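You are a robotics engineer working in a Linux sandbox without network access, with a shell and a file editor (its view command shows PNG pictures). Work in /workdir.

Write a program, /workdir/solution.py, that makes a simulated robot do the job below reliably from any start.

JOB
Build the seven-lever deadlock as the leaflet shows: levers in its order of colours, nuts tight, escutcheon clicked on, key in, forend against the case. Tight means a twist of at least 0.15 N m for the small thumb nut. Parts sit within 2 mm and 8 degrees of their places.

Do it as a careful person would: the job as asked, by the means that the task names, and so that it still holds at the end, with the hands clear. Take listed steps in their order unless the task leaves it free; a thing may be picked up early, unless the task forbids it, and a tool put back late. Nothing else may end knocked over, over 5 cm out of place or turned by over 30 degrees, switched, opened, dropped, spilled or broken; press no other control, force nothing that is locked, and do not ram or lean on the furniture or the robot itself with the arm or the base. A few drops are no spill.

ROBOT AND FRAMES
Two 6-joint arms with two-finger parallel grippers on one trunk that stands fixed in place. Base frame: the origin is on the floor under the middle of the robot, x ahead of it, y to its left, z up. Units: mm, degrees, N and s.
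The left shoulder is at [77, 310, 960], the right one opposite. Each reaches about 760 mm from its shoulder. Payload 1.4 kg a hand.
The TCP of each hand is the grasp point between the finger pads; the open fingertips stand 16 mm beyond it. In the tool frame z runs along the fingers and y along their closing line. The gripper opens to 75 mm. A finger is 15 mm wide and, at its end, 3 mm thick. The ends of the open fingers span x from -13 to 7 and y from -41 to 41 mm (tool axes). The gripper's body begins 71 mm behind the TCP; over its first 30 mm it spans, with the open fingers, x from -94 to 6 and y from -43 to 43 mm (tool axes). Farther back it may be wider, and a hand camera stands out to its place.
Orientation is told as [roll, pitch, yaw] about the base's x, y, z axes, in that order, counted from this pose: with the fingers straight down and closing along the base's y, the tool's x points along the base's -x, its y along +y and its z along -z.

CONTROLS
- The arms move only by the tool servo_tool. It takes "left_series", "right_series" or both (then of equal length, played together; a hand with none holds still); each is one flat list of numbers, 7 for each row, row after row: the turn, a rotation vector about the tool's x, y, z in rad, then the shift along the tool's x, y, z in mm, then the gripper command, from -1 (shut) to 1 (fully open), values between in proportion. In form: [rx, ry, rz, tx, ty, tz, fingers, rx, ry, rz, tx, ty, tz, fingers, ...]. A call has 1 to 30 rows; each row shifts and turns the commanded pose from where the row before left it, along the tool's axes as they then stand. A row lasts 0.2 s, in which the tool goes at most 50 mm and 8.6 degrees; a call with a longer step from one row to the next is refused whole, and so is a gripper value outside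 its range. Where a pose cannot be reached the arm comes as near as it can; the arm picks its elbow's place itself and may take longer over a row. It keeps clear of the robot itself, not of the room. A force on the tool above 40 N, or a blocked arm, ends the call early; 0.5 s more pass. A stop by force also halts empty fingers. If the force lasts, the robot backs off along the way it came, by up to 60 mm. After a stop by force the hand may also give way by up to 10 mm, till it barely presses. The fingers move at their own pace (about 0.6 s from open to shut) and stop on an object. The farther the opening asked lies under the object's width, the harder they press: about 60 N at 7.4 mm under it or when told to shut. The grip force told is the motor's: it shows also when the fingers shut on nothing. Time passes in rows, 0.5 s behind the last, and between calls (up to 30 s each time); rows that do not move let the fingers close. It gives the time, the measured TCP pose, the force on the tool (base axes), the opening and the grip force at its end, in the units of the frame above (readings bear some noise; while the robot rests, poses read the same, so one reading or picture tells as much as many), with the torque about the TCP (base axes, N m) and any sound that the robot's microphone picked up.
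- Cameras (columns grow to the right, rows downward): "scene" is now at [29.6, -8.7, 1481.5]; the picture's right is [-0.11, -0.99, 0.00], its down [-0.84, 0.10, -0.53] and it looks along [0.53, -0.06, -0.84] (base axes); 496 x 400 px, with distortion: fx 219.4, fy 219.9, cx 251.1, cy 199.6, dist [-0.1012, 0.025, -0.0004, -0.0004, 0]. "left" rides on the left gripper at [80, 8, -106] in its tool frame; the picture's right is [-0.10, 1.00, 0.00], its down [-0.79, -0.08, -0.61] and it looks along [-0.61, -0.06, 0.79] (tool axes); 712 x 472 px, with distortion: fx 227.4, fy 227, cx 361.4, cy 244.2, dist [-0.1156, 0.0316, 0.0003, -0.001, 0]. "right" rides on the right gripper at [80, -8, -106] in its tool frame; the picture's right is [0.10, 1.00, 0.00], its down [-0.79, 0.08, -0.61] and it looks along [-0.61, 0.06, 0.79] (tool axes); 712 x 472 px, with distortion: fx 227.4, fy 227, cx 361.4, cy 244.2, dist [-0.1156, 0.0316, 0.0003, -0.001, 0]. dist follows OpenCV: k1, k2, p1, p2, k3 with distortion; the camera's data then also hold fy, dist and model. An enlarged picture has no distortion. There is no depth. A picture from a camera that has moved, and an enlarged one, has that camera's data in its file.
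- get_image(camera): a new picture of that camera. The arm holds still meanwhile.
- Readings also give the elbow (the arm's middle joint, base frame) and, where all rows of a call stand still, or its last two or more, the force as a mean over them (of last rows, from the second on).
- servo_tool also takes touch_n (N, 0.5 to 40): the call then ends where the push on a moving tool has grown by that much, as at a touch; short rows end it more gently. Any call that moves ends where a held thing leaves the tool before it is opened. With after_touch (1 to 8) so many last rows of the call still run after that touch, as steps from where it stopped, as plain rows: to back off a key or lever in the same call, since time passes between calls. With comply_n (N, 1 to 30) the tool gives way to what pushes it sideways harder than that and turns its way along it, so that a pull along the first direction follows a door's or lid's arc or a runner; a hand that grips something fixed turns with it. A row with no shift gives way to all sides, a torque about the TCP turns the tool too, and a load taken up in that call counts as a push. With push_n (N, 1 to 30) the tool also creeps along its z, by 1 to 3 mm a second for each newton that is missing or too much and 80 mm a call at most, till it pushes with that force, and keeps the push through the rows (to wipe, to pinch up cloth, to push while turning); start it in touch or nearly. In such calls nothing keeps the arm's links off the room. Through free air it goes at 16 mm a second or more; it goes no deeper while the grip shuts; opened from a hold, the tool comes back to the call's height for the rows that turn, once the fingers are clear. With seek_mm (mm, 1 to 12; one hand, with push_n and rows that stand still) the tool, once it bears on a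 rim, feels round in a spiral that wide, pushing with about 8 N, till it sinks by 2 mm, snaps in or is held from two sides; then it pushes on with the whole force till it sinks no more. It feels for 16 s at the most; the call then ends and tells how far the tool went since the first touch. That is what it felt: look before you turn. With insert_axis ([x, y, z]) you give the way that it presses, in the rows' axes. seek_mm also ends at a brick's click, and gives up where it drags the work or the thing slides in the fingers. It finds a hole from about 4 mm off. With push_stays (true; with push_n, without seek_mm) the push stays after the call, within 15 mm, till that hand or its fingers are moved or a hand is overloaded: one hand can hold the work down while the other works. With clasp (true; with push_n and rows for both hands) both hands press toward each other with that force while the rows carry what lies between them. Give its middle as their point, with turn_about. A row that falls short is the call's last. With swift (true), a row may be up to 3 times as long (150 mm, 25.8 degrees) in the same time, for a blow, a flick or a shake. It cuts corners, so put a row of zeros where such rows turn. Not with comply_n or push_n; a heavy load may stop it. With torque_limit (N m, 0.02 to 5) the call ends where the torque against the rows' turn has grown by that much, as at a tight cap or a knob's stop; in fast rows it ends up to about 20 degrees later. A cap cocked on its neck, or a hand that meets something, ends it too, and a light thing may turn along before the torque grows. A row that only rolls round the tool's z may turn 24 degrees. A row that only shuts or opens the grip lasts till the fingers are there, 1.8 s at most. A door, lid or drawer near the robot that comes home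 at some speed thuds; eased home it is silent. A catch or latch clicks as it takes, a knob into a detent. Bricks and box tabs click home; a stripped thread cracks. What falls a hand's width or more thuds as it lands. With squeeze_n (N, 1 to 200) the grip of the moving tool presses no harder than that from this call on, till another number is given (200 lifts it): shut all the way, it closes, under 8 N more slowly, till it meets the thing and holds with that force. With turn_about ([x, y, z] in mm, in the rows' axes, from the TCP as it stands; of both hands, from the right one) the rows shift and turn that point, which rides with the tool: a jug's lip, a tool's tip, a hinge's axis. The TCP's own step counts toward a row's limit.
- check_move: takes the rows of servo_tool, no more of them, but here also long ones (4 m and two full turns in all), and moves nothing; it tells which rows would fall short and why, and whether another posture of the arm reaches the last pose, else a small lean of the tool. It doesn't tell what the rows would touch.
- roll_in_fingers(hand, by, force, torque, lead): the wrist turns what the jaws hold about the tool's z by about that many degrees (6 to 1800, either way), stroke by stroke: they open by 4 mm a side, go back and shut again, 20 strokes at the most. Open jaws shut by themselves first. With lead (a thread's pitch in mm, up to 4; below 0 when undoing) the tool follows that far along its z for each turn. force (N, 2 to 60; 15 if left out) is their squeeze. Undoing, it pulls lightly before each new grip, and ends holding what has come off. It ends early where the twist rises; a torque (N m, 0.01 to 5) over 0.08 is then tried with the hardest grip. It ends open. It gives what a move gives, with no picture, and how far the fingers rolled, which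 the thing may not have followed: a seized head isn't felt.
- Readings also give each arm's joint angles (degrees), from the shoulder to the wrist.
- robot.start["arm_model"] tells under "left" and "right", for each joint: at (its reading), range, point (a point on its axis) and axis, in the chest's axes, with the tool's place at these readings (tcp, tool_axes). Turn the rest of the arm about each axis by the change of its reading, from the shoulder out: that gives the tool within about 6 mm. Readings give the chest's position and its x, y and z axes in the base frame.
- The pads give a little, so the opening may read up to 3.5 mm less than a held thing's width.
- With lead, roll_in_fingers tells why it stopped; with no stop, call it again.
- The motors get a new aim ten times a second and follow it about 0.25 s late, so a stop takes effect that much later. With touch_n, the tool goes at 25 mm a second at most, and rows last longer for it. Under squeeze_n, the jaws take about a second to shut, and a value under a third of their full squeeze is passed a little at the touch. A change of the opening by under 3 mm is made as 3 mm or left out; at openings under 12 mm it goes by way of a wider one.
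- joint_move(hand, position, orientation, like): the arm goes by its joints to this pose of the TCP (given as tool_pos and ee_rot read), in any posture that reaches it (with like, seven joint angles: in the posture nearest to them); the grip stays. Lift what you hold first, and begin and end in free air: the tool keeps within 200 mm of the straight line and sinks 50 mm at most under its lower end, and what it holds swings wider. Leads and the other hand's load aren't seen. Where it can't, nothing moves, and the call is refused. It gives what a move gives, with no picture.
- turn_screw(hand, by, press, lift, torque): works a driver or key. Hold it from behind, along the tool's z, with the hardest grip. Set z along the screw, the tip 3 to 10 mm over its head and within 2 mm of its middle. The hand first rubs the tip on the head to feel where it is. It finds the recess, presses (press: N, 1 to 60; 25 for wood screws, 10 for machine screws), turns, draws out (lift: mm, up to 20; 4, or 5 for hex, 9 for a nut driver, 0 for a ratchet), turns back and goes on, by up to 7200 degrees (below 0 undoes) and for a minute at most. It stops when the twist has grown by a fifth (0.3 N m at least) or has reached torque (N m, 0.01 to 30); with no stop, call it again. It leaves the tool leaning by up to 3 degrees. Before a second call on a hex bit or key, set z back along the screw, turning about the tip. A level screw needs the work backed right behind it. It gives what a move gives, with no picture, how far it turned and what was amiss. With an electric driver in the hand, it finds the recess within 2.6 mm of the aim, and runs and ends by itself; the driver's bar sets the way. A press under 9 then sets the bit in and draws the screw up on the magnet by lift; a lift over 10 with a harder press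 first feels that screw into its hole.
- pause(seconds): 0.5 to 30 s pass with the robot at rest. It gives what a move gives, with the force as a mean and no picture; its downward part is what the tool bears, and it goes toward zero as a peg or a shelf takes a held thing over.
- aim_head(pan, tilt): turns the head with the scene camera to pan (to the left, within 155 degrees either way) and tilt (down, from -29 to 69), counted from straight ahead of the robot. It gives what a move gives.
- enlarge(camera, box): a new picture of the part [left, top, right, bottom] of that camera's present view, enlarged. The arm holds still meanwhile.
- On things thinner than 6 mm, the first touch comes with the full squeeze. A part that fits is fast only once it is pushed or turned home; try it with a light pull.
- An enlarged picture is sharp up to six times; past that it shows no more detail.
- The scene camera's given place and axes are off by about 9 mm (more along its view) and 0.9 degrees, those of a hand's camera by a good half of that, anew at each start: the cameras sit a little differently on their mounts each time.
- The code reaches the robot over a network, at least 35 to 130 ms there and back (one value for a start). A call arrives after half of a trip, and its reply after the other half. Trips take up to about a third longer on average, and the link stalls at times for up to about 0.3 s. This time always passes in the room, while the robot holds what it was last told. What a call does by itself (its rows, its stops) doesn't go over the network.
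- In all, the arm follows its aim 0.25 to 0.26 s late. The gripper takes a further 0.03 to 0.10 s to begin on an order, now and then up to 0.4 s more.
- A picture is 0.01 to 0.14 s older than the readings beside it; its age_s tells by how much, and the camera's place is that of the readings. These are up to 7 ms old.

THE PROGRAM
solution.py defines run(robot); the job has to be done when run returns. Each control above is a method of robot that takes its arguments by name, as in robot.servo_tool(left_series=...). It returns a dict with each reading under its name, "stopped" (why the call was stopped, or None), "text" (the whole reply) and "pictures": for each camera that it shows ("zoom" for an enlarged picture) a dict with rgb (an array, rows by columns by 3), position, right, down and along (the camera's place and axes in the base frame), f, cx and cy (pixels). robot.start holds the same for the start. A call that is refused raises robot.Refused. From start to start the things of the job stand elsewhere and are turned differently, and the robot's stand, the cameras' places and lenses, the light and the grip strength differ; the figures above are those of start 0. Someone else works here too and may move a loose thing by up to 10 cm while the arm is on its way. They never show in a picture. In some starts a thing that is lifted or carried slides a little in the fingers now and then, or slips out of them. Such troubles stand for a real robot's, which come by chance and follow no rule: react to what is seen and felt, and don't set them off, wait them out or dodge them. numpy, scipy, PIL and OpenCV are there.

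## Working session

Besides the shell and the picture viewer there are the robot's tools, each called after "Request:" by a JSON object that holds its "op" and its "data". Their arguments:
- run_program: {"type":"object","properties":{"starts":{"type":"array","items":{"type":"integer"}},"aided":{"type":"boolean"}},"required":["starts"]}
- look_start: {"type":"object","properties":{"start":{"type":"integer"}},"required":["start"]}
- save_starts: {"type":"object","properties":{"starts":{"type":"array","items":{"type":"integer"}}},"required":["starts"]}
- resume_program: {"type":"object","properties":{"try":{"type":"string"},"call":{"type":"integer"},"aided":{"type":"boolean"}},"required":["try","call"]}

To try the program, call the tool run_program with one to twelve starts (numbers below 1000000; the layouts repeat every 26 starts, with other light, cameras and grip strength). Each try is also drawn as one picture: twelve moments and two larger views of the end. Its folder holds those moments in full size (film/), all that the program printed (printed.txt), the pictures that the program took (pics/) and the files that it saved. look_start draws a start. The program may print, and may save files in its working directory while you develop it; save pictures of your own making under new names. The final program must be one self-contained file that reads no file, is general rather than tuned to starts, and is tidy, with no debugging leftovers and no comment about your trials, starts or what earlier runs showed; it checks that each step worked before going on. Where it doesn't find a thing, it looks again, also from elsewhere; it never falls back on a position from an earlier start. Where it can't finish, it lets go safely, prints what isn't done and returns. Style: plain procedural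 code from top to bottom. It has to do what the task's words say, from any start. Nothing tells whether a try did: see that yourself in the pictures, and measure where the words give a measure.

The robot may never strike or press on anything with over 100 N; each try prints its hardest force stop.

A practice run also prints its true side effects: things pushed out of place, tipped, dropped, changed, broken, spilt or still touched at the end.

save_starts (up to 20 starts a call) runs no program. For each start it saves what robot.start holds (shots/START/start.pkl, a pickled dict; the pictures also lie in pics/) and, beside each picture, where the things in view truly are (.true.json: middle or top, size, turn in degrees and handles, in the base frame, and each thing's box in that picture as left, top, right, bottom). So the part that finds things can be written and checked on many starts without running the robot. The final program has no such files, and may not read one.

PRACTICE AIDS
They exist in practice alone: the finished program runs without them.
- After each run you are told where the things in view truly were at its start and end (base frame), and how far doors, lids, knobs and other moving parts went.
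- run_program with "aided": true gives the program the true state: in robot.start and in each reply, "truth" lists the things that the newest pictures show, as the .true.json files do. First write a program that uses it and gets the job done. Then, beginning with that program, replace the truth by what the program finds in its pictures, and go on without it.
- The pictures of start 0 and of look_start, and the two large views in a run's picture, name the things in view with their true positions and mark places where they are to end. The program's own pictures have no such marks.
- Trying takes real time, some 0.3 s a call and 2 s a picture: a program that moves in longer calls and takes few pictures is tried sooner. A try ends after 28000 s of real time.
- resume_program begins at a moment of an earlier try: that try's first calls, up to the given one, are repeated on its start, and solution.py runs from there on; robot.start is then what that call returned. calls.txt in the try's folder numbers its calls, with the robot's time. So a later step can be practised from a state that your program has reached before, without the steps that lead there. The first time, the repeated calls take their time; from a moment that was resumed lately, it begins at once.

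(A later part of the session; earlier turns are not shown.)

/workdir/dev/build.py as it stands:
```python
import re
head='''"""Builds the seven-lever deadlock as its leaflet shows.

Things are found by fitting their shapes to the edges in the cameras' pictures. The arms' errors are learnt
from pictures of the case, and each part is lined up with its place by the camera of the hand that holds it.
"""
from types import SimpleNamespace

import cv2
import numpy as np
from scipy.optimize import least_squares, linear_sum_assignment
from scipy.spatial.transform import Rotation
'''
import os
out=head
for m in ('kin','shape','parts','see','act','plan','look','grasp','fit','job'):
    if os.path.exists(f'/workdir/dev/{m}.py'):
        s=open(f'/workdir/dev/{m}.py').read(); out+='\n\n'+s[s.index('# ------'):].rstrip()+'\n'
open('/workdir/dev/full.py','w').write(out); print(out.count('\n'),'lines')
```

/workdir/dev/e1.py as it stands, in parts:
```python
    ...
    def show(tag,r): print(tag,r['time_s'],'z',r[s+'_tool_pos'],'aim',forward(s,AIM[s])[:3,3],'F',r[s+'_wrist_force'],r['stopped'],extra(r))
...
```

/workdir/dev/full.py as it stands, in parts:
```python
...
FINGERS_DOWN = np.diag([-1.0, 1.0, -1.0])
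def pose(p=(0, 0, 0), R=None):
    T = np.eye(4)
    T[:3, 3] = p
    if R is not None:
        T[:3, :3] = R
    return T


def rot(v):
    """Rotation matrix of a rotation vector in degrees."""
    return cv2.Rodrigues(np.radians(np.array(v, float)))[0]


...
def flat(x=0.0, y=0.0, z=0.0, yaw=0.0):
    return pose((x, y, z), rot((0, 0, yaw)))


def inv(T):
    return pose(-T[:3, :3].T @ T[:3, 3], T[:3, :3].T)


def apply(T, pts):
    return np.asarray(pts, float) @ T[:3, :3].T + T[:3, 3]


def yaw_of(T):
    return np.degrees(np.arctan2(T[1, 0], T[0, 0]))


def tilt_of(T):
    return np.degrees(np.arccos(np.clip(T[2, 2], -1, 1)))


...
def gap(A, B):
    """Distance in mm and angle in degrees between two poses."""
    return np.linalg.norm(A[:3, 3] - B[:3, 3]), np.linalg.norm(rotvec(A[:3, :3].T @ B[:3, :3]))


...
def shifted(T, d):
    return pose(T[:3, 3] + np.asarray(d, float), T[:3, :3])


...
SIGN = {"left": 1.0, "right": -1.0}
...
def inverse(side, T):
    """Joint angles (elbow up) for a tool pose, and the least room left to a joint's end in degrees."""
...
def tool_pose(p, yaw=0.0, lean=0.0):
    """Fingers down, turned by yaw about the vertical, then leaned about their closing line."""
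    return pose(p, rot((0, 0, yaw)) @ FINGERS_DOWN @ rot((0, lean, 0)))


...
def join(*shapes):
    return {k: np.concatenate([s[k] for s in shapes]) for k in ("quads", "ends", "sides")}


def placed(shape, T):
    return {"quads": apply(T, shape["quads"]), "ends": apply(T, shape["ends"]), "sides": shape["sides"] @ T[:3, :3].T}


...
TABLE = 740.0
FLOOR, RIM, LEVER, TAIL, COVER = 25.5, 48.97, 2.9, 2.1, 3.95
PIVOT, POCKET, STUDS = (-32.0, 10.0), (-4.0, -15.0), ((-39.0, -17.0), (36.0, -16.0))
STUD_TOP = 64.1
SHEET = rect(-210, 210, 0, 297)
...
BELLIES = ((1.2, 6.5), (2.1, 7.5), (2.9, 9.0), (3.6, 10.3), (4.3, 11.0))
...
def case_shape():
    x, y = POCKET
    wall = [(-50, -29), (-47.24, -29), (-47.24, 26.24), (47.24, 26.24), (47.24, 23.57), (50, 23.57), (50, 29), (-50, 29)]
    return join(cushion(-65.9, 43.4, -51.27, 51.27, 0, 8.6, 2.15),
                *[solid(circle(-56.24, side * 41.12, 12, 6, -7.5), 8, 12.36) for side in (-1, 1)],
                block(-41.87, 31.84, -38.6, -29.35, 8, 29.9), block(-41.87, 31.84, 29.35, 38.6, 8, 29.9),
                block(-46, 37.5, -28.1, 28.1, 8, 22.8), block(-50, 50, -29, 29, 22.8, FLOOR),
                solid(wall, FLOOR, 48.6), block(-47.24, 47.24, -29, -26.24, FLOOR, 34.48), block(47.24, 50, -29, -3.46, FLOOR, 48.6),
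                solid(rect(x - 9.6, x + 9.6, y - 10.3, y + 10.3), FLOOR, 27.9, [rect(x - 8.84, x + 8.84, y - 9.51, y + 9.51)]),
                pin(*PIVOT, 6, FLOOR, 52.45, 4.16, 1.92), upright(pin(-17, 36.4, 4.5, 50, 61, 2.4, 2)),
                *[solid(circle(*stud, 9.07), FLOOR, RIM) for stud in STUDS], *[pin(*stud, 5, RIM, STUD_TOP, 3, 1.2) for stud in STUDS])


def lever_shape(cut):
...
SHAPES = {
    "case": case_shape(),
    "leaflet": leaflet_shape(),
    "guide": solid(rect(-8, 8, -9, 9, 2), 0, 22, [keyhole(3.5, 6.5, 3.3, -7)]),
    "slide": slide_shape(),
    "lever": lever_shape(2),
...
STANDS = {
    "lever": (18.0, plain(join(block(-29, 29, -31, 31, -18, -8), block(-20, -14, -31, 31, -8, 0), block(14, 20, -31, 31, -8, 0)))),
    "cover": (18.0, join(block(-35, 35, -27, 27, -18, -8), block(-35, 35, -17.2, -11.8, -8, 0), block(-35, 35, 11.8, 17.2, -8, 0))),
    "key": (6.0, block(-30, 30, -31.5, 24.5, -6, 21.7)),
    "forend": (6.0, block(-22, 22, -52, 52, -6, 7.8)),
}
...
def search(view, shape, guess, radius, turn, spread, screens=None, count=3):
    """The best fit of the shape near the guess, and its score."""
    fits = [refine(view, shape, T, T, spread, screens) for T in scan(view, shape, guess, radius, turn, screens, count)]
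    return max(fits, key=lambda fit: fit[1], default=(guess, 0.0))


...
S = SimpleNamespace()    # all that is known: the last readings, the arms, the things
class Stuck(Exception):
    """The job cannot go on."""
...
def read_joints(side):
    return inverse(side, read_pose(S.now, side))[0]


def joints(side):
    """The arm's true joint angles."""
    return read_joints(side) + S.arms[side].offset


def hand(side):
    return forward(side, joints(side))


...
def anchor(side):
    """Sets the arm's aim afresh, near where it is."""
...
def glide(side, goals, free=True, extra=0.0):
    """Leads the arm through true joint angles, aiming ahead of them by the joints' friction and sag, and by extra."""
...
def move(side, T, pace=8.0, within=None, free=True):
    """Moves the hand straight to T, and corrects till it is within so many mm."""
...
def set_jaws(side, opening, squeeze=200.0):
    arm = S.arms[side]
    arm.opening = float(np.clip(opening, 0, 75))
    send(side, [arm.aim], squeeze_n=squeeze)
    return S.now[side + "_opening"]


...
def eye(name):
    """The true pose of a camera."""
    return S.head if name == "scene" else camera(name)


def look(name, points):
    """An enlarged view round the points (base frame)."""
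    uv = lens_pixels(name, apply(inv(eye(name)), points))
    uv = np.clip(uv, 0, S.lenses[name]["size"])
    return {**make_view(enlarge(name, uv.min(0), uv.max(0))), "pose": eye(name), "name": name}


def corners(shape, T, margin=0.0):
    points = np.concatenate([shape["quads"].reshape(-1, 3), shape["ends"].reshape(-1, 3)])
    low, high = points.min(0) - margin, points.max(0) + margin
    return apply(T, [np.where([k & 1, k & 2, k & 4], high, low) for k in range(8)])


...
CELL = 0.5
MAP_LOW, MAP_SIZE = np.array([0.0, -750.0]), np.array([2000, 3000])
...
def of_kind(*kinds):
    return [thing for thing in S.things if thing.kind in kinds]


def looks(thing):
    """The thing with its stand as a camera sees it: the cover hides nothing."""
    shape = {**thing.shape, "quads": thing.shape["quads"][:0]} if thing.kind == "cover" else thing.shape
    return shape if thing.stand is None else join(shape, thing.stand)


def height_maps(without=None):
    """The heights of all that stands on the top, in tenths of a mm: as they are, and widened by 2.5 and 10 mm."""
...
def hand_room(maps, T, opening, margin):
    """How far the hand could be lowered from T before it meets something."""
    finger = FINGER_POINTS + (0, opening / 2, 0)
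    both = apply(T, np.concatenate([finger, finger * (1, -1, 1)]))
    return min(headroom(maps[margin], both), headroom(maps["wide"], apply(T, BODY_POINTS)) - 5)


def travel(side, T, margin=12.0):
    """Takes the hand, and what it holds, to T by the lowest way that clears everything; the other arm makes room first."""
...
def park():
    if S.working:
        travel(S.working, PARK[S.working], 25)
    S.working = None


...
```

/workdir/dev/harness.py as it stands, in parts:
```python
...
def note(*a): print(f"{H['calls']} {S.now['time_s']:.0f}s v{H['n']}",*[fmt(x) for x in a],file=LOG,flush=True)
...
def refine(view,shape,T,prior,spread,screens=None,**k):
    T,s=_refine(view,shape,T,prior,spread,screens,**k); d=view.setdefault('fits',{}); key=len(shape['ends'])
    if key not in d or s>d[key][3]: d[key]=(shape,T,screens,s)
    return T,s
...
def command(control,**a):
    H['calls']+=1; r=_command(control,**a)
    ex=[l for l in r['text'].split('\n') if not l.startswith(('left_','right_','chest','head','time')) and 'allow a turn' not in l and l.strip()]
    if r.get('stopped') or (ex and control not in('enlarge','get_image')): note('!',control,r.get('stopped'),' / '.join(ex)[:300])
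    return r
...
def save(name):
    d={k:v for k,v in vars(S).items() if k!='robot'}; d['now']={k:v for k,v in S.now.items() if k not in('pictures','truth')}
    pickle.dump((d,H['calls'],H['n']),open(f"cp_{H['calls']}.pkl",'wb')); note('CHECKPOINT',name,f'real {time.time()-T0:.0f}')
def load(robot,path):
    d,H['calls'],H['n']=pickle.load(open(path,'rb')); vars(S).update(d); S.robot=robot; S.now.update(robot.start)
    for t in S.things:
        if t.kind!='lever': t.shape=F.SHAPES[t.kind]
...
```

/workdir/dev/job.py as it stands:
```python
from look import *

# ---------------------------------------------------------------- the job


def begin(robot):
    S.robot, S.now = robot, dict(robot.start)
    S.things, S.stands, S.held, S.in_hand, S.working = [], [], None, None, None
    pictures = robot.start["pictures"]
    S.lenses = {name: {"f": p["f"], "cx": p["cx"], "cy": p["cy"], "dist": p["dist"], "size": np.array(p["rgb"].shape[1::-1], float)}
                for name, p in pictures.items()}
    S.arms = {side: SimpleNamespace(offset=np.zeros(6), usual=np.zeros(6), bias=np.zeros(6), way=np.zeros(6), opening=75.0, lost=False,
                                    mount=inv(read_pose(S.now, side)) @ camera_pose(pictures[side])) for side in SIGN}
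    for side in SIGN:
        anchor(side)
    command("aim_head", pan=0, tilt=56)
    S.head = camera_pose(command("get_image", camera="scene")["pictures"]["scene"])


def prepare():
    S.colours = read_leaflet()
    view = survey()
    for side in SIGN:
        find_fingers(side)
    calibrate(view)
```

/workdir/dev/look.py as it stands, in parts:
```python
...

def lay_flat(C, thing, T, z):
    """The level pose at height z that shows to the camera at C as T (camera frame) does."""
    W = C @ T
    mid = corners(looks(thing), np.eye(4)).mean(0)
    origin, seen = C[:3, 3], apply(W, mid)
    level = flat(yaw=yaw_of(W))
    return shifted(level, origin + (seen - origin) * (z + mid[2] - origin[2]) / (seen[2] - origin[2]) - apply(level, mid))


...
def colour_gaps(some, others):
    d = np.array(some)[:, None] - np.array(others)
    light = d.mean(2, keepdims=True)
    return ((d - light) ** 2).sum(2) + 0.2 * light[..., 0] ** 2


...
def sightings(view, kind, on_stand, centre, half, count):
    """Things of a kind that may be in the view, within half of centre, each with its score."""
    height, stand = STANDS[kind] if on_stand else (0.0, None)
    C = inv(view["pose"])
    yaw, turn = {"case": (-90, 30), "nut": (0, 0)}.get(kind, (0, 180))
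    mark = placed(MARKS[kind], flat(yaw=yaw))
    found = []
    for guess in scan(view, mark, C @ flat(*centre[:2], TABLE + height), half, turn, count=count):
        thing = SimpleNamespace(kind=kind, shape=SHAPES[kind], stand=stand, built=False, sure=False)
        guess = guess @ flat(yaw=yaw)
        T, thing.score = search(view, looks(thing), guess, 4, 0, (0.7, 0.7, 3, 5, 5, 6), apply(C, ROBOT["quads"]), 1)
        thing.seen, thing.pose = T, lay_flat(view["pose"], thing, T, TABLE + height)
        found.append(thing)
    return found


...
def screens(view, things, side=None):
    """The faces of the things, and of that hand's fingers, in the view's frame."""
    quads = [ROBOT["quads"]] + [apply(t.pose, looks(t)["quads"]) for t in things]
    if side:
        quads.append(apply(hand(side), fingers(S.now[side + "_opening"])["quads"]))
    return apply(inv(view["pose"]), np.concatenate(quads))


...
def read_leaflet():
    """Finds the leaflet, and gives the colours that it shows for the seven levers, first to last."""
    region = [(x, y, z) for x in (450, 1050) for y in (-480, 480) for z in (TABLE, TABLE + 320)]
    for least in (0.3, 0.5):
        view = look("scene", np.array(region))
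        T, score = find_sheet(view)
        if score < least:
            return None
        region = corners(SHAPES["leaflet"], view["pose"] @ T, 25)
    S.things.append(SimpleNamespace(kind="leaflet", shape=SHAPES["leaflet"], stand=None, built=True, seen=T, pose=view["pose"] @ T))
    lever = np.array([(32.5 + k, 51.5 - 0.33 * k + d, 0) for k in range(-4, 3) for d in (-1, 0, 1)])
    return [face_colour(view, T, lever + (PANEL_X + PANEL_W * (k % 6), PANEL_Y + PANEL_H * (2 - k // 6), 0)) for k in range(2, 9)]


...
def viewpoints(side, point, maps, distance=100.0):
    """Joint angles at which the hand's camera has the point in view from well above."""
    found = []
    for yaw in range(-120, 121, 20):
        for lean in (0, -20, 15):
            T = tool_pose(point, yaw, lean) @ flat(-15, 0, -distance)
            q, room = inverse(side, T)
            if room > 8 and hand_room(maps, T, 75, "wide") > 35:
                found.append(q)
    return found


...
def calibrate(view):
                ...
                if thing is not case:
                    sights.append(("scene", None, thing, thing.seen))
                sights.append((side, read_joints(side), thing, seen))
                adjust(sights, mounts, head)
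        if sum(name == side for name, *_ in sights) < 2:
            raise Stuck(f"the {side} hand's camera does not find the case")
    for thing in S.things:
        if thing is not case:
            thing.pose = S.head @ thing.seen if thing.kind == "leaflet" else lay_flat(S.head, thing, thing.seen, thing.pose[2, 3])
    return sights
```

View /workdir/pics/n.png

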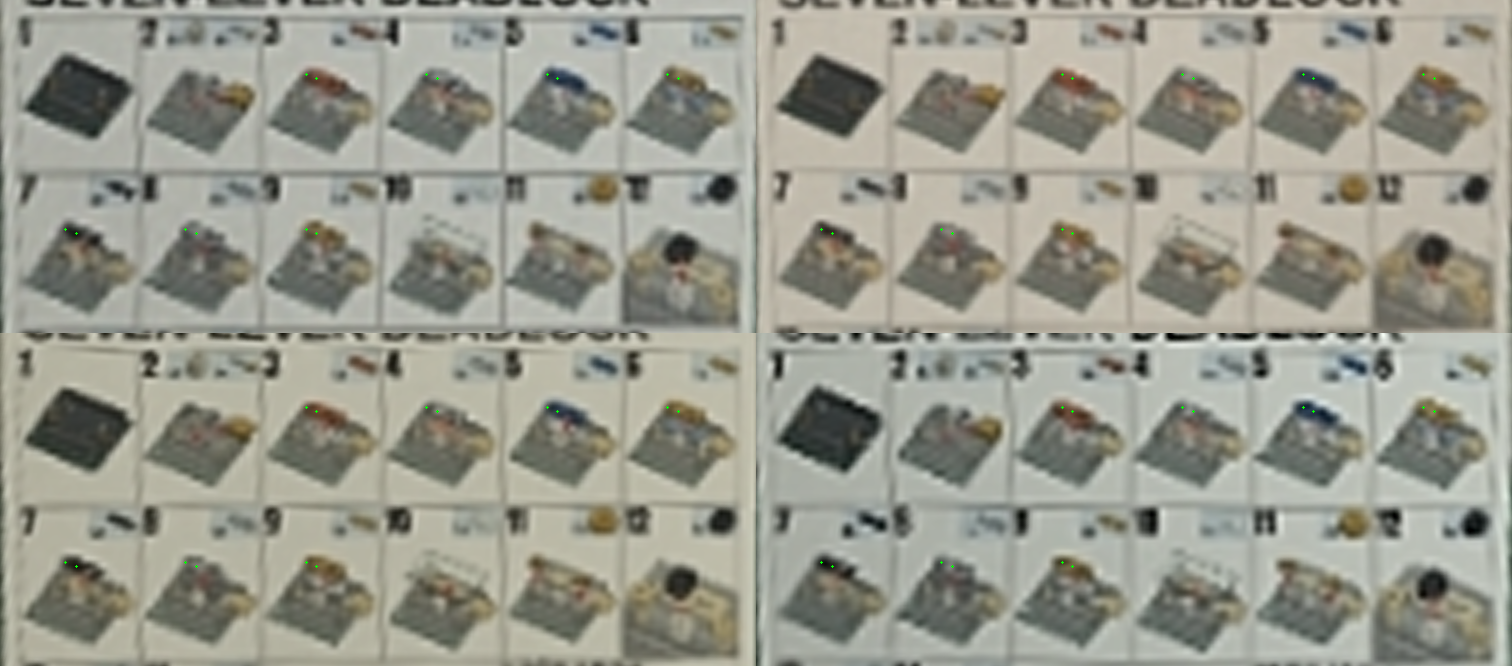

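View /workdir/pics/m.png

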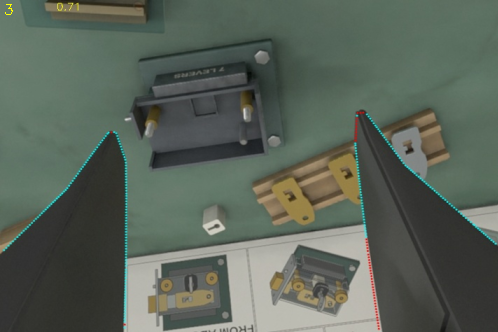

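```bash
cd /workdir/dev; python3 - <<'E'
s=open('look.py').read()
s=s.replace("for lean in (0, -20, 15):\n            T = tool_pose(point, yaw, lean) @ flat(-15, 0, -distance)","for lean in (0, -20, -40):\n            T = tool_pose(point, yaw, lean) @ flat(-15 + 0.7 * lean, 0, -distance)")
s=s.replace('''    W = C @ T
    mid = corners(looks(thing), np.eye(4)).mean(0)
    origin, seen = C[:3, 3], apply(W, mid)
    level = flat(yaw=yaw_of(W))
''','''    W = C @ T
    mid = corners(looks(thing), np.eye(4)).mean(0) * (thing.kind != "leaflet")
    origin, seen = C[:3, 3], apply(W, mid)
    level = pose(R=W[:3, :3]) if thing.kind == "leaflet" else flat(yaw=yaw_of(W))
''')
s=s.replace('''    S.things.append(SimpleNamespace(kind="leaflet", shape=SHAPES["leaflet"], stand=None, built=True, seen=T, pose=view["pose"] @ T))
''','''    leaflet = SimpleNamespace(kind="leaflet", shape=SHAPES["leaflet"], stand=None, built=False, seen=T)
    leaflet.pose = lay_flat(view["pose"], leaflet, T, TABLE)
    S.things.append(leaflet)
''')
s=s.replace('S.head @ thing.seen if thing.kind == "leaflet" else lay_flat','lay_flat')
s=s.replace('stand=stand, built=False, sure=False)','stand=stand, built=kind == "case", sure=False)')
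s+='''

def near(point, without=None):
    return [t for t in S.things if t is not without and t is not S.held and np.linalg.norm(t.pose[:2, 3] - point[:2]) < 170]


def place_hand(side, T):
    """Takes it that the hand truly is at T."""
    S.arms[side].offset = inverse(side, T)[0] - read_joints(side)


def locate(side, thing, radius=9.0, turn=10.0):
    """Measures a loose thing's pose with a hand's camera; False where it is not there."""
    view = look(side, corners(looks(thing), thing.pose, (radius + 3, radius + 3, 0)))
    C, hide, spread = inv(view["pose"]), screens(view, near(thing.pose[:3, 3], thing), side), (0.5, 0.5, 4, 6, 6, 1.5)
    halves = (0, 180) if not thing.sure and thing.kind in ("guide", "escutcheon", "forend", "cover") else (0,)
    fits = [search(view, looks(thing), C @ thing.pose @ flat(yaw=yaw), radius, turn * (thing.kind != "nut"), spread, hide) for yaw in halves]
    T, score = max(fits, key=lambda fit: fit[1])
    note("locate", thing, [f[1] for f in fits], inv(thing.pose) @ view["pose"] @ T)
    if score < 0.45:
        return False
    if thing.kind == "lever" and not thing.sure:
        shapes = [lever_shape(cut) for cut in range(len(BELLIES))]
        (T, _), thing.shape = max(((refine(view, s, T, T, spread, hide, (2.5, 1.5, 1)), s) for s in shapes), key=lambda fit: fit[0][1])
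    W, z = view["pose"] @ T, thing.pose[2, 3]
    place_hand(side, shifted(hand(side), (0, 0, z - W[2, 3])))
    thing.pose, thing.sure = flat(W[0, 3], W[1, 3], z, yaw_of(W)), True
    return True


def lock_shape(without=None):
    """The case with all that is built into it, in the case's frame."""
    frame = inv(of_kind("case")[0].pose)
    return join(*[placed(looks(t), frame @ t.pose) for t in S.things if t.built and t is not without])


def look_at_lock(side):
    """Finds where the hand truly is from a picture of the lock; gives the view, or None where the lock does not show."""
    case = of_kind("case")[0]
    points = corners(SHAPES["case"], case.pose, (4, -8, 0))
    if S.held:
        points = np.vstack([points, corners(S.held.shape, hand(side) @ S.in_hand, 6)])
    view = look(side, points)
    hide = screens(view, [t for t in near(case.pose[:3, 3]) if not t.built], side)
    if S.held:
        hide = np.concatenate([hide, apply(inv(S.arms[side].mount) @ S.in_hand, looks(S.held)["quads"])])
    guess, shape, spread = inv(view["pose"]) @ case.pose, lock_shape(), (0.3, 0.3, 0.6, 4, 4, 3)
    T, score = max(refine(view, shape, guess, guess, spread, hide), search(view, shape, guess, 6, 0, spread, hide, 1), key=lambda fit: fit[1])
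    note("lock", score, inv(guess) @ T)
    if score < 0.4:
        return None
    view["pose"] = case.pose @ inv(T)
    place_hand(side, view["pose"] @ inv(S.arms[side].mount))
    return view


def find_in_hand(side, view):
    """Measures how the held thing sits in the fingers; False where it does not show there."""
    mount, thing = S.arms[side].mount, S.held
    hide, guess = screens(view, near(hand(side)[:3, 3]), side), inv(mount) @ S.in_hand
    spread = (1.5, 1.5, 1.5 if thing.kind != "nut" else 0.01, 2, 2, 2)
    T, score = refine(view, looks(thing), guess, guess, spread, hide)
    other, better = search(view, looks(thing), guess, 4, 4 * (thing.kind != "nut"), spread, hide, 2)
    if better > score + 0.03:
        T, score = other, better
    note("in hand", thing, score, inv(guess) @ T)
    if score < 0.35:
        return False
    S.in_hand = mount @ T
    return True
'''
open('look.py','w').write(s)
s=open('job.py').read()
s=s.replace("from look import *","from fit import *").replace('''        anchor(side)
    command("aim_head"''','''        anchor(side)
    for side in sorted(SIGN, key=lambda side: -S.now[side + "_tool_pos"][1] * SIGN[side]):
        S.working = side
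        park()
    command("aim_head"''')
s+='''

def build_order():
    """The parts in the leaflet's order, each with its seat in the lock's frame and how far from the seat it comes free."""
    levers = of_kind("lever")
    order = linear_sum_assignment(colour_gaps(S.colours, [lever.colour for lever in levers]))[1]
    steps = [(of_kind("guide")[0], flat(*POCKET, FLOOR), 2.4), (of_kind("slide")[0], flat(13.5, PIVOT[1], FLOOR), PIVOT_TOP - FLOOR)]
    for k, i in enumerate(order):
        z = FLOOR + TAIL + k * LEVER
        steps.append((levers[i], flat(PIVOT[0] + 23, PIVOT[1], z), PIVOT_TOP - z))
    steps.append((of_kind("cover")[0], flat(z=RIM), STUD_TOP - RIM))
    steps += [(nut, flat(*stud, RIM + COVER), STUD_TOP - RIM - COVER) for nut, stud in zip(of_kind("nut"), STUDS)]
    steps.append((of_kind("escutcheon")[0], flat(*POCKET, RIM + COVER - 4), 4.0))
    steps.append((of_kind("key")[0], flat(POCKET[0], POCKET[1] + 3.45, FLOOR), RIM + COVER + 8 - FLOOR))
    steps.append((of_kind("forend")[0], flat(52, 0, 19.4), 17.0))
    for thing, seat, clear in steps:
        thing.seat, thing.clear = of_kind("case")[0].pose @ seat, clear
    return [thing for thing, _, _ in steps]
'''
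open('job.py','w').write(s)
s=open('parts.py').read()
s=s.replace("STUD_TOP = 64.1","PIVOT_TOP, STUD_TOP = 52.45, 64.1").replace("FLOOR, 52.45, 4.16","FLOOR, PIVOT_TOP, 4.16")
open('parts.py','w').write(s)
E
cat > grasp.py <<'E'
from look import *

# ---------------------------------------------------------------- choosing a grip and picking up
# For each kind: where the fingers go (x, y, height of their tips), the axis that they close along, the width there, and a cost.
GRIPS = {
    "guide": [(0, 0, 12, "x", 16, 0), (0, 0, 12, "y", 18, 0)],
    "slide": [(-5.6, 0, 11, "x", 4.9, 0), (-5.6, 0, 11, "y", 4.9, 2), (47, 0, 3, "y", 25.6, 1)],
    "lever": [(0, -0.5, -2, "x", 62, 0), (-8, 0, -2, "y", 24, 2), (23, 0, -2, "y", 24, 4)],
    "cover": [(0, 0, -1.5, "y", 58, 0), (-15, 0, -1.5, "y", 58, 1), (15, 0, -1.5, "y", 58, 1)],
    "nut": [(0, 0, 3, "round", 20.5, 0)],
    "escutcheon": [(0, 0, 5, "x", 21.6, 0), (0, 0, 5, "y", 26.6, 1)],
    "key": [(0, 0, 52, "x", 3.7, 0)],
    "forend": [(0, -38, 20, "x", 4, 0), (0, 38, 20, "x", 4, 2)],
}
CLOSING = {"x": (90, -90), "y": (0, 180), "round": range(0, 360, 30)}
TIP_CORNERS = np.array([(-12.9, 0, 7), (-5.6, 0, 15.2), (-3, 0, 16), (5, 0, 16), (6.2, 0, 15.2)])
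SQUEEZE = 40.0
HOVER = 35.0


def grips_of(thing, tilts):
    """The ways to hold a thing: the tool's pose in its frame, the width and a cost."""
    grips = []
    for x, y, tip, axis, width, cost in GRIPS[thing.kind]:
        for yaw in CLOSING[axis]:
            for lean in (0, -10, -20, -30, -38, -45, 12, 25, 40):
                for tilt in tilts:
                    G = pose(R=rot((0, 0, yaw)) @ FINGERS_DOWN @ rot((tilt, 0, 0)) @ rot((0, lean, 0))) @ flat(-0.4, 0, -10)
                    low = tip - apply(G, TIP_CORNERS)[:, 2].min() - width / 2 * abs(np.tan(np.radians(tilt)))
                    awkward = 0.04 * abs(lean) + 0.01 * max(abs(lean) - 20, 0) ** 2 + 0.8 * abs(tilt)
                    grips.append(SimpleNamespace(pose=shifted(G, (x, y, low)), width=width / np.cos(np.radians(tilt)), cost=cost + awkward))
    return grips


def reach_cost(side, poses):
    room = min(inverse(side, T)[1] for T in poses)
    return np.inf if room < 5 else 0.4 * max(14 - room, 0)


def pick_cost(side, grip, P, maps):
    """What speaks against taking a thing at P with that grip, and the opening for it."""
    T = P @ grip.pose
    cost = reach_cost(side, (T, shifted(T, (0, 0, HOVER))))
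    if cost < np.inf:
        for spare, more in ((18, 0), (12, 1), (9, 3)):
            opening = min(grip.width + spare, 75)
            if min(hand_room(maps[0], T, opening, "near"), hand_room(maps[1], T, grip.width, "tight")) > 0.3:
                return cost + more, opening
    return np.inf, 0


def way_in(thing):
    """The direction from a part's seat to where it comes free."""
    return thing.seat[:3, 0 if thing.kind == "forend" else 2]


def release_height(maps, T, width):
    """How far above its seat a part has to be let go for the fingers to have room."""
    return max(-min(hand_room(maps, T, width + spare, "tight") for spare in (0, 3)), 0)


def seat_cost(side, grip, thing, maps):
    """What speaks against seating a thing with that grip, and the seat, turned as is best where it is round."""
    best = (np.inf, thing.seat)
    for yaw in CLOSING["round"] if thing.kind == "nut" else (0,):
        seat = thing.seat @ flat(yaw=yaw)
        T = seat @ grip.pose
        entry = shifted(T, way_in(thing) * (thing.clear + 4))
        cost = reach_cost(side, (T, entry, shifted(entry, (0, 0, 15))))
        if cost < best[0]:
            drop = release_height(maps, T, grip.width)
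            tight = max(-hand_room(maps, T, grip.width + 3, "near") - drop, 0)
            if drop < {"lever": 9, "cover": 4, "slide": 3, "nut": 8}.get(thing.kind, 0.5):
                best = min(best, (cost + 0.8 * drop + 0.1 * min(tight, 20), seat), key=lambda option: option[0])
    return best


def free_spots(thing, top):
    """Places on the bare top where the thing and a hand would have room, those near the lock first."""
    size = np.linalg.norm(corners(thing.shape, np.eye(4))[:, :2], axis=1).max()
    room = cv2.distanceTransform(np.uint8(top[::4, ::4] == 0), cv2.DIST_L2, 3) * 4 * CELL
    spots = [np.array([x, y]) for x in range(260, 600, 25) for y in range(-300, 301, 25)]
    spots = [p for p in spots if room[tuple(((p - MAP_LOW) / CELL / 4).astype(int)[::-1])] > size + 20]
    return sorted(spots, key=lambda p: np.linalg.norm(p - (370, thing.seat[1, 3])))[:40]


def plan_for(thing):
    """The best grip that takes the thing to its seat, or else to a spot from which another grip does."""
    maps = (height_maps(), height_maps(thing))
    for tilts in ((0,), (0, -8, 8, -16, 16)):
        picks, seats = [], []
        for side in SIGN:
            for grip in grips_of(thing, tilts):
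                (here, opening), (there, seat) = pick_cost(side, grip, thing.pose, maps), seat_cost(side, grip, thing, maps[1])
                plan = SimpleNamespace(side=side, grip=grip, opening=opening, seat=seat, spot=None, here=here + grip.cost, there=there)
                picks += [plan] * bool(here < np.inf)
                seats += [plan] * bool(there < np.inf)
        direct = [plan for plan in picks if plan.there < np.inf]
        if direct:
            return min(direct, key=lambda plan: plan.here + plan.there + (plan.side != S.working))
    if thing.kind in ("key", "forend"):
        return None
    picks, seats = sorted(picks, key=lambda plan: plan.here)[:40], sorted(seats, key=lambda plan: plan.there + plan.grip.cost)[:12]
    options = []
    for spot in free_spots(thing, maps[1]["tight"]):
        for yaw in range(0, 360, 15):
            P = flat(*spot, TABLE, yaw)
            onward = min((plan.there + plan.grip.cost + reach_cost(plan.side, [P @ plan.grip.pose]) for plan in seats), default=np.inf)
            for plan in picks if onward < np.inf else ():
                T = P @ plan.grip.pose
                cost = onward + plan.here + reach_cost(plan.side, (T, shifted(T, (0, 0, HOVER))))
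                if cost < np.inf and hand_room(maps[1], shifted(T, (0, 0, 12)), plan.opening, "wide") > 0:
                    options.append((cost, P, plan))
                    break
    if not options:
        return None
    _, spot, plan = min(options, key=lambda option: option[0])
    plan.spot = spot
    return plan


def holds(side, width):
    return width - 4.5 < S.now[side + "_opening"] < width + 3 and S.now[side + "_opening"] > 0.8


def pick(thing, plan):
    """Takes the thing as planned; False where it is not where the plan has it, or was not caught."""
    side, expected = plan.side, thing.pose
    S.arms[side].opening = plan.opening
    travel(side, shifted(thing.pose @ plan.grip.pose, (0, 0, HOVER)))
    if not locate(side, thing):
        raise Stuck("not found")
    mm, degrees = gap(expected, thing.pose)
    if mm > 6 or degrees > 8:
        return False
    T = thing.pose @ plan.grip.pose
    move(side, shifted(T, (0, 0, 14)), within=1.5)
    move(side, T, 3, within=1.0)
    note("at grip", inv(T) @ hand(side))
    S.in_hand = inv(hand(side)) @ thing.pose
    set_jaws(side, 0, SQUEEZE)
    note("gripped", S.now[side + "_opening"], plan.grip.width)
    if not holds(side, plan.grip.width):
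        set_jaws(side, plan.opening)
        move(side, shifted(T, (0, 0, HOVER)))
        return False
    S.in_hand = shifted(S.in_hand, (0, (inv(plan.grip.pose) - S.in_hand)[1, 3], 0))
    rise = 30 if thing.kind == "key" else 16
    if thing.stand is not None:
        S.stands.append(placed(thing.stand, thing.pose))
    S.held, thing.stand = thing, None
    move(side, shifted(hand(side), (0, 0, rise)), 4)
    return find_in_hand(side, look(side, corners(thing.shape, hand(side) @ S.in_hand, 10)))
E
cat > fit.py <<'E'
from grasp import *

# ---------------------------------------------------------------- putting parts in


def off_seat(side, thing):
    """How far the held part is from its seat along the way in, and its greatest miss across that way."""
    own = corners(thing.shape, np.eye(4))[:4] * (0.7, 0.7, 1) if thing.kind != "nut" else np.zeros((1, 3))
    miss = apply(hand(side) @ S.in_hand, own) - apply(thing.seat, own)
    along = miss @ way_in(thing)
    return along.mean(), np.linalg.norm(miss - np.outer(along, way_in(thing)), axis=1).max()


def hand_for(thing, distance):
    """The hand's pose that has the held part so far from its seat."""
    return shifted(thing.seat, way_in(thing) * distance) @ inv(S.in_hand)


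def sight_held(side):
    view = look_at_lock(side)
    return view is not None and find_in_hand(side, view)


def line_up(side, thing):
    """Brings the held part to just before its way in."""
    for k in range(5):
        if not sight_held(side):
            return False
        distance, miss = off_seat(side, thing)
        note("line up", distance - thing.clear, miss)
        if miss < 0.5 + 0.15 * k and distance < thing.clear + 4.5:
            break
        move(side, hand_for(thing, thing.clear + 2.5), 3, within=0.6)
    return True


def wiggle(side, thing, start, end, radius):
    """Takes the held part from start to end along its way in, circling and twisting a little so that it finds its fit."""
    rows = 28 if radius else 6
    across = np.delete(thing.seat[:3, :3], 0 if thing.kind == "forend" else 2, 1)
    goals = []
    for k in range(1, rows + 1):
        size = radius * min(k / (rows - 6), (rows - k) / 3, 1)
        centre = thing.seat[:3, 3] + way_in(thing) * (start + (end - start) * min(k / 5, 1))
        P = pose(centre + size * across @ (np.cos(k * 0.9), np.sin(k * 0.9)), rot(way_in(thing) * 0.6 * size * np.sin(k * 0.55)) @ thing.seat[:3, :3])
        goals.append(inverse(side, P @ inv(S.in_hand))[0])
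    return glide(side, goals, free=False)


def sink(side, thing, goal):
    """Lowers the held part under a light push till it is no farther than goal from its seat; False where it sticks."""
    stalls = 0
    while stalls < 4:
        before, _ = off_seat(side, thing)
        wiggle(side, thing, before, max(before - (6 if stalls else 8), goal - 4), (0, 2, 3.5, 5.5)[stalls])
        after, miss = off_seat(side, thing)
        note("sink", stalls, before, after, miss)
        if after < goal + 0.7:
            return True
        stalls = 0 if after < before - 4 else stalls + 1
    return False


def let_go(side, width, maps):
    """Takes the load off, opens as far as there is room, and lifts the hand clear."""
    T = hand(side)
    glide(side, [joints(side)] * 2, free=False)
    room = hand_room(maps, T, width + 3, "tight")
    spare = max(s for s in (3, 5, 8, 12) if hand_room(maps, T, width + s + 1.5 * (s > 3), "tight") >= min(room, 0) or s == 3)
    set_jaws(side, width + spare)
    S.held = None
    move(side, shifted(T, (0, 0, 30)), 4)


def check_seated(side, thing):
    """Looks whether the part lies in its seat, and notes its pose."""
    set_jaws(side, 75)
    thing.pose = thing.seat
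    view = look_at_lock(side)
    guess = inv(view["pose"]) @ thing.seat
    T, score = refine(view, looks(thing), guess, guess, (2, 2, 2, 1.5, 1.5, 1.5), screens(view, near(thing.seat[:3, 3], thing), side))
    note("seated", thing, score, inv(guess) @ T)
    thing.built = True


def put_in(side, thing, width):
    maps = height_maps()
    travel(side, shifted(hand_for(thing, thing.clear + 4), (0, 0, 6)))
    for _ in range(4):
        if not line_up(side, thing):
            raise Stuck("lost it")
        goal = release_height(maps, hand_for(thing, 0), width)
        if sink(side, thing, goal):
            break
        move(side, shifted(hand(side), way_in(thing) * (thing.clear + 3 - off_seat(side, thing)[0])), 3)
    else:
        raise Stuck("does not go in")
    sight_held(side)
    note("before release", goal, off_seat(side, thing))
    let_go(side, width, maps)
    check_seated(side, thing)


def install(thing):
    for _ in range(5):
        plan = plan_for(thing)
        if plan is None:
            raise Stuck("no grip")
        note("plan", thing, plan.side, plan.grip.pose, tilt_of(plan.grip.pose @ pose(R=FINGERS_DOWN)), plan.here, plan.there, plan.opening, plan.spot)
        if pick(thing, plan):
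            thing.seat = plan.seat
            return put_in(plan.side, thing, plan.grip.width)
E
cat > ../solution.py <<'E'
import sys; sys.path.insert(0,'/workdir/dev')
from harness import *
@guard
def run(robot):
    F.begin(robot); F.prepare()
    note(*[f'{t.kind[:3]}{t.score:.2f}' for t in S.things[1:]])
    S.order=F.build_order(); save('prepared')
    for t in S.order[:4]:
        F.install(t); save(t.kind)
E
python3 build.py; cat > p1.py <<'E'
import pickle,sys,time,numpy as np,full as F
from full import S,SimpleNamespace as NS
np.set_printoptions(precision=1,suppress=True,linewidth=200)
L=pickle.load(open('layouts.pkl','rb'))
NM={'deadlock slide':'slide','key guide':'guide','keyhole escutcheon':'escutcheon','deadlock lever':'lever','small thumb nut':'nut','deadlock cover':'cover','deadlock key':'key','deadlock forend':'forend'}
for n in map(int,sys.argv[1:]):
    cx,cy=L[n]['case'] if n!=18 else (541,-100)
    S.things=[NS(kind='case',shape=F.SHAPES['case'],stand=None,built=True,pose=F.flat(cx,cy,740,-90))]; S.stands=[]; S.held=None; S.working=None
    for t in L[n]['things']:
        k=NM.get(t['name'])
        if k: S.things.append(NS(kind=k,shape=F.SHAPES[k],stand=F.STANDS[k][1] if k in F.STANDS else None,built=False,pose=F.flat(*t['centre'][:2],t['foot_top_z'][0],t['yaw']),colour=np.zeros(3)))
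    S.colours=np.zeros((7,3)); o=[]; t0=time.time()
    for t in F.build_order():
        p=F.plan_for(t)
        if p is None: o.append(t.kind[:3]+':NONE')
        else:
            z=p.grip.pose[:3,:3]; o.append(f"{t.kind[:3]}:{p.side[0]}{np.degrees(np.arctan2(-z[0,1],z[1,1])):.0f}/{np.degrees(np.arcsin(z[2,0]))*1:.0f}/{p.here+(p.there if p.spot is None else 0):.0f}"+('S' if p.spot is not None else '')); S.working=p.side
        if t.stand is not None: S.stands.append(F.placed(t.stand,t.pose))
        t.pose=t.seat; t.stand=None; t.built=True
    print(n,*o,f'{time.time()-t0:.0f}s')
E
python3 p1.py 0 1 2 3 4 5
```

```text
1400 lines
0 gui:r90/-20/1 sli:r-0/25/2 lev:l90/0/0S lev:l180/-30/4S lev:l90/-30/6 lev:l180/-30/4S lev:l90/-30/5 lev:l90/-30/4 lev:l180/-30/4S cov:r180/-30/3 nut:r-0/-20/1 nut:r180/-20/1 esc:r180/-20/2 key:r90/-38/7 for:r90/-38/6 6s
1 gui:r90/0/0 sli:r180/-10/2 lev:l90/-10/6 lev:l90/-10/7 lev:l90/-10/3 lev:l90/0/2 lev:l90/-10/2 lev:l90/0/2 lev:l90/0/1 cov:l-0/-10/1 nut:r150/0/0 nut:r-0/0/0 esc:r90/-10/0 key:r90/-20/1 for:r90/-10/3 3s
2 gui:r180/0/0 sli:r90/-38/5 lev:l90/-10/6 lev:l90/-10/4 lev:l90/40/6S lev:l90/0/2 lev:l90/0/2 lev:l90/25/1S lev:l90/0/1 cov:l-0/0/0 nut:NONE nut:r-0/0/0 esc:r180/-10/2 key:r90/-10/0 for:r90/-10/3 12s
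3 gui:r90/-30/3 sli:r90/0/9 lev:l-90/12/7S lev:l90/-10/4 lev:l90/-10/3 lev:l90/-10/3 lev:NONE lev:l90/-30/4 lev:l90/0/1 cov:l-0/0/0 nut:r-0/0/0 nut:r-0/0/0 esc:r90/0/0 key:r90/-10/0 for:r90/-10/3 6s
4 gui:r90/0/0 sli:l90/0/9 lev:l90/-10/6 lev:l90/-10/4 lev:l90/-10/3 lev:l90/0/3 lev:l90/0/2 lev:l90/0/2 lev:l90/0/2 cov:r180/-10/1 nut:r60/0/0 nut:r-0/0/0 esc:r90/-10/0 key:r90/-20/1 for:r90/-30/3 4s
5 gui:l90/0/0 sli:r90/-10/14 lev:l-90/0/0S lev:l90/-10/5 lev:l-90/0/0S lev:l90/0/2 lev:l90/0/2 lev:l-90/0/0S lev:l90/0/1 cov:l-0/0/0 nut:l-150/-38/5 nut:r30/12/0 esc:r90/-30/2 key:r90/-30/2 for:r90/-38/6 7s
```

Request:
{"op": "run_program", "data": {"starts": [4,1]}}

```text
start 4: the program ran to its end; ended at 130 s after 79 calls; force stops 0; side effects: lev ward is still touched; picture: runs/011_start4/film.png
truly, at the start (base frame, mm): deadlock slide middle [294.0, 26.0, 751.0], turned 102.0 degrees; key guide middle [452.0, -313.0, 751.0], turned 174.0 degrees; deadlock lever middle [365.0, 241.0, 759.0], turned 179.0 degrees; deadlock lever middle [513.0, 305.0, 759.0], turned -177.0 degrees; deadlock lever middle [371.0, 357.0, 759.0], turned 178.0 degrees; deadlock lever middle [526.0, 190.0, 759.0], turned -172.0 degrees; deadlock lever middle [362.0, 183.0, 759.0], turned 174.0 degrees; deadlock lever middle [368.0, 299.0, 759.0], turned 178.0 degrees; deadlock lever middle [520.0, 247.0, 759.0], turned -172.0 degrees; deadlock cover middle [344.0, -174.0, 760.0], turned -121.0 degrees; deadlock key middle [538.0, -81.0, 781.0], turned -104.0 degrees; deadlock forend middle [547.0, -292.0, 763.0], turned -98.0 degrees; small thumb nut middle [262.0, -148.0, 745.0], turned -124.0 degrees; small thumb nut middle [476.0, -383.0, 745.0], turned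 -64.0 degrees; keyhole escutcheon middle [373.0, -308.0, 746.0], turned -67.0 degrees; cover rest middle [344.0, -174.0, 749.0], turned -121.0 degrees
truly, at the end (base frame, mm): deadlock slide middle [294.0, 26.0, 751.0], turned 102.0 degrees; key guide middle [421.0, -1.0, 780.0], turned -90.0 degrees; deadlock lever middle [365.0, 241.0, 759.0], turned 179.0 degrees; deadlock lever middle [513.0, 305.0, 759.0], turned -177.0 degrees; deadlock lever middle [371.0, 357.0, 759.0], turned 178.0 degrees; deadlock lever middle [526.0, 190.0, 759.0], turned -172.0 degrees; deadlock lever middle [362.0, 183.0, 759.0], turned 174.0 degrees; deadlock lever middle [368.0, 299.0, 759.0], turned 178.0 degrees; deadlock lever middle [520.0, 247.0, 759.0], turned -172.0 degrees; deadlock cover middle [344.0, -174.0, 760.0], turned -121.0 degrees; deadlock key middle [538.0, -81.0, 781.0], turned -104.0 degrees; deadlock forend middle [547.0, -292.0, 763.0], turned -98.0 degrees; small thumb nut middle [262.0, -148.0, 745.0], turned -124.0 degrees; small thumb nut middle [476.0, -383.0, 745.0], turned -64.0 degrees; keyhole escutcheon middle [373.0, -308.0, 746.0], turned -67.0 degrees; key stand middle [535.0, -80.0, 754.0], turned -104.0 degrees
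Traceback (most recent call last):
  File "/workdir/dev/harness.py", line 61, in run
    try: f(robot)
         ~^^^^^^^
  File "solution.py", line 9, in run
    F.install(t); save(t.kind)
    ~~~~~~~~~^^^
  File "/workdir/dev/full.py", line 1354, in install
    return put_in(plan.side, thing, plan.grip.width)
  File "/workdir/dev/full.py", line 1335, in put_in
    if sink(side, thing, goal):
       ~~~~^^^^^^^^^^^^^^^^^^^
  File "/workdir/dev/full.py", line 1297, in sink
    wiggle(side, thing, before, max(before - (6 if stalls else 8), goal - 4), (0, 2, 3.5, 5.5)[stalls])
    ~~~~~~^^^^^^^^^^^^^^^^^^^^^^^^^^^^^^^^^^^^^^^^^^^^^^^^^^^^^^^^^^^^^^^^^^^^^^^^^^^^^^^^^^^^^^^^^^^^^
  File "/workdir/dev/full.py", line 1285, in wiggle
    size = radius * min(k / (rows - 6), (rows - k) / 3, 1)
                        ~~^~~~~~~~~~~~
ZeroDivisionError: division by zero

start 1: the program ran to its end; ended at 103 s after 54 calls; force stops 0; side effects: none; picture: runs/011_start1/film.png
truly, at the start (base frame, mm): deadlock slide middle [279.0, -35.0, 751.0], turned -115.0 degrees; key guide middle [322.0, -162.0, 751.0], turned -164.0 degrees; deadlock lever middle [257.0, 197.0, 759.0], turned 171.0 degrees; deadlock lever middle [400.0, 341.0, 759.0], turned 164.0 degrees; deadlock lever middle [280.0, 311.0, 759.0], turned 170.0 degrees; deadlock lever middle [373.0, 229.0, 759.0], turned 169.0 degrees; deadlock lever middle [246.0, 140.0, 759.0], turned 166.0 degrees; deadlock lever middle [269.0, 254.0, 759.0], turned 170.0 degrees; deadlock lever middle [386.0, 285.0, 759.0], turned 169.0 degrees; deadlock cover middle [379.0, -76.0, 760.0], turned -109.0 degrees; deadlock key middle [554.0, -136.0, 781.0], turned -64.0 degrees; deadlock forend middle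 [498.0, -259.0, 763.0], turned -82.0 degrees; small thumb nut middle [329.0, -246.0, 745.0], turned 129.0 degrees; small thumb nut middle [483.0, -407.0, 745.0], turned -75.0 degrees; keyhole escutcheon middle [378.0, -249.0, 746.0], turned -114.0 degrees; long lever rest middle [263.0, 225.0, 749.0], turned -101.0 degrees
truly, at the end (base frame, mm): deadlock slide middle [279.0, -35.0, 751.0], turned -115.0 degrees; key guide middle [322.0, -162.0, 751.0], turned -164.0 degrees; deadlock lever middle [257.0, 197.0, 759.0], turned 171.0 degrees; deadlock lever middle [400.0, 341.0, 759.0], turned 164.0 degrees; deadlock lever middle [280.0, 311.0, 759.0], turned 170.0 degrees; deadlock lever middle [373.0, 229.0, 759.0], turned 169.0 degrees; deadlock lever middle [246.0, 140.0, 759.0], turned 166.0 degrees; deadlock lever middle [269.0, 254.0, 759.0], turned 170.0 degrees; deadlock lever middle [386.0, 285.0, 759.0], turned 169.0 degrees; deadlock cover middle [379.0, -76.0, 760.0], turned -109.0 degrees; deadlock key middle [554.0, -136.0, 781.0], turned -64.0 degrees; deadlock forend middle [498.0, -259.0, 763.0], turned -82.0 degrees; small thumb nut middle [329.0, -246.0, 745.0], turned 129.0 degrees; small thumb nut middle [483.0, -407.0, 745.0], turned -75.0 degrees; keyhole escutcheon middle [378.0, -249.0, 746.0], turned -114.0 degrees; cover rest middle [379.0, -76.0, 749.0], turned -109.0 degrees
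Traceback (most recent call last):
  File "/workdir/dev/harness.py", line 61, in run
    try: f(robot)
         ~^^^^^^^
  File "solution.py", line 7, in run
    S.order=F.build_order(); save('prepared')
            ~~~~~~~~~~~~~^^
  File "/workdir/dev/full.py", line 1393, in build_order
    steps.append((of_kind("cover")[0], flat(z=RIM), STUD_TOP - RIM))
                  ~~~~~~~~~~~~~~~~^^^
IndexError: list index out of range
```

```bash
cd /workdir; cat runs/011_start4/log.txt | cut -c1-170; echo; cat runs/011_start1/log.txt | cut -c1-170
```

```text
54 92s v17 cas0.71 key0.79 for0.73 cov0.66 sli0.81 lev0.70 lev0.68 lev0.67 lev0.67 lev0.64 lev0.64 lev0.62 gui0.80 esc0.61 nut0.86 nut0.70
54 92s v17 CHECKPOINT prepared real 83
54 92s v17 plan guide right [0.0 0.4 28.0|127.3 -127.3 -0.0] 0.00 0.00 0.00 34.00 None
56 100s v18 locate guide (0.93 0.65) [2.8 -1.1 -1.8|-0.1 -0.2 4.8]
62 108s v18 at grip [-0.2 0.3 0.9|-0.0 -0.2 0.1]
63 109s v18 gripped 15.30 16.00
65 111s v19 in hand guide 0.84 [0.0 -1.0 0.4|-0.2 -0.3 0.1]
68 119s v20 lock 0.71 [-1.5 -1.8 -0.0|-0.5 0.2 0.4]
68 119s v20 in hand guide 0.82 [0.0 -0.2 0.1|-0.1 0.1 -0.1]
68 119s v20 line up 10.37 1.12
74 125s v21 lock 0.73 [-0.3 0.2 0.2|-0.1 0.0 0.1]
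74 125s v21 in hand guide 0.80 [0.0 0.1 -0.1|-0.1 0.0 -0.0]
74 125s v21 line up -0.07 1.09
79 129s v22 lock 0.72 [0.1 -0.4 -0.2|-0.1 0.0 -0.1]
79 129s v22 in hand guide 0.80 [-0.0 -0.1 0.1|-0.0 0.0 -0.1]
79 129s v22 line up 2.50 0.20
Traceback (most recent call last):
  File "/workdir/dev/harness.py", line 61, in run
    try: f(robot)
         ~^^^^^^^
  File "solution.py", line 9, in run
    F.install(t); save(t.kind)
    ~~~~~~~~~^^^
  File "/workdir/dev/full.py", line 1354, in install
    return put_in(plan.side, thing, plan.grip.width)
  File "/workdir/dev/full.py", line 1335, in put_in
    if sink(side, thing, goal):
       ~~~~^^^^^^^^^^^^^^^^^^^
  File "/workdir/dev/full.py", line 1297, in sink
    wiggle(side, thing, before, max(before - (6 if stalls else 8), goal - 4), (0, 2, 3.5, 5.5)[stalls])
    ~~~~~~^^^^^^^^^^^^^^^^^^^^^^^^^^^^^^^^^^^^^^^^^^^^^^^^^^^^^^^^^^^^^^^^^^^^^^^^^^^^^^^^^^^^^^^^^^^^^
  File "/workdir/dev/full.py", line 1285, in wiggle
    size = radius * min(k / (rows - 6), (rows - k) / 3, 1)
                        ~~^~~~~~~~~~~~
ZeroDivisionError: division by zero

54 102s v17 cas0.72 key0.79 for0.85 sli0.84 lev0.76 lev0.70 lev0.65 lev0.65 lev0.64 lev0.63 lev0.62 gui0.84 esc0.75 nut0.87 nut0.83
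Traceback (most recent call last):
  File "/workdir/dev/harness.py", line 61, in run
    try: f(robot)
         ~^^^^^^^
  File "solution.py", line 7, in run
    S.order=F.build_order(); save('prepared')
            ~~~~~~~~~~~~~^^
  File "/workdir/dev/full.py", line 1393, in build_order
    steps.append((of_kind("cover")[0], flat(z=RIM), STUD_TOP - RIM))
                  ~~~~~~~~~~~~~~~~^^^
IndexError: list index out of range
```

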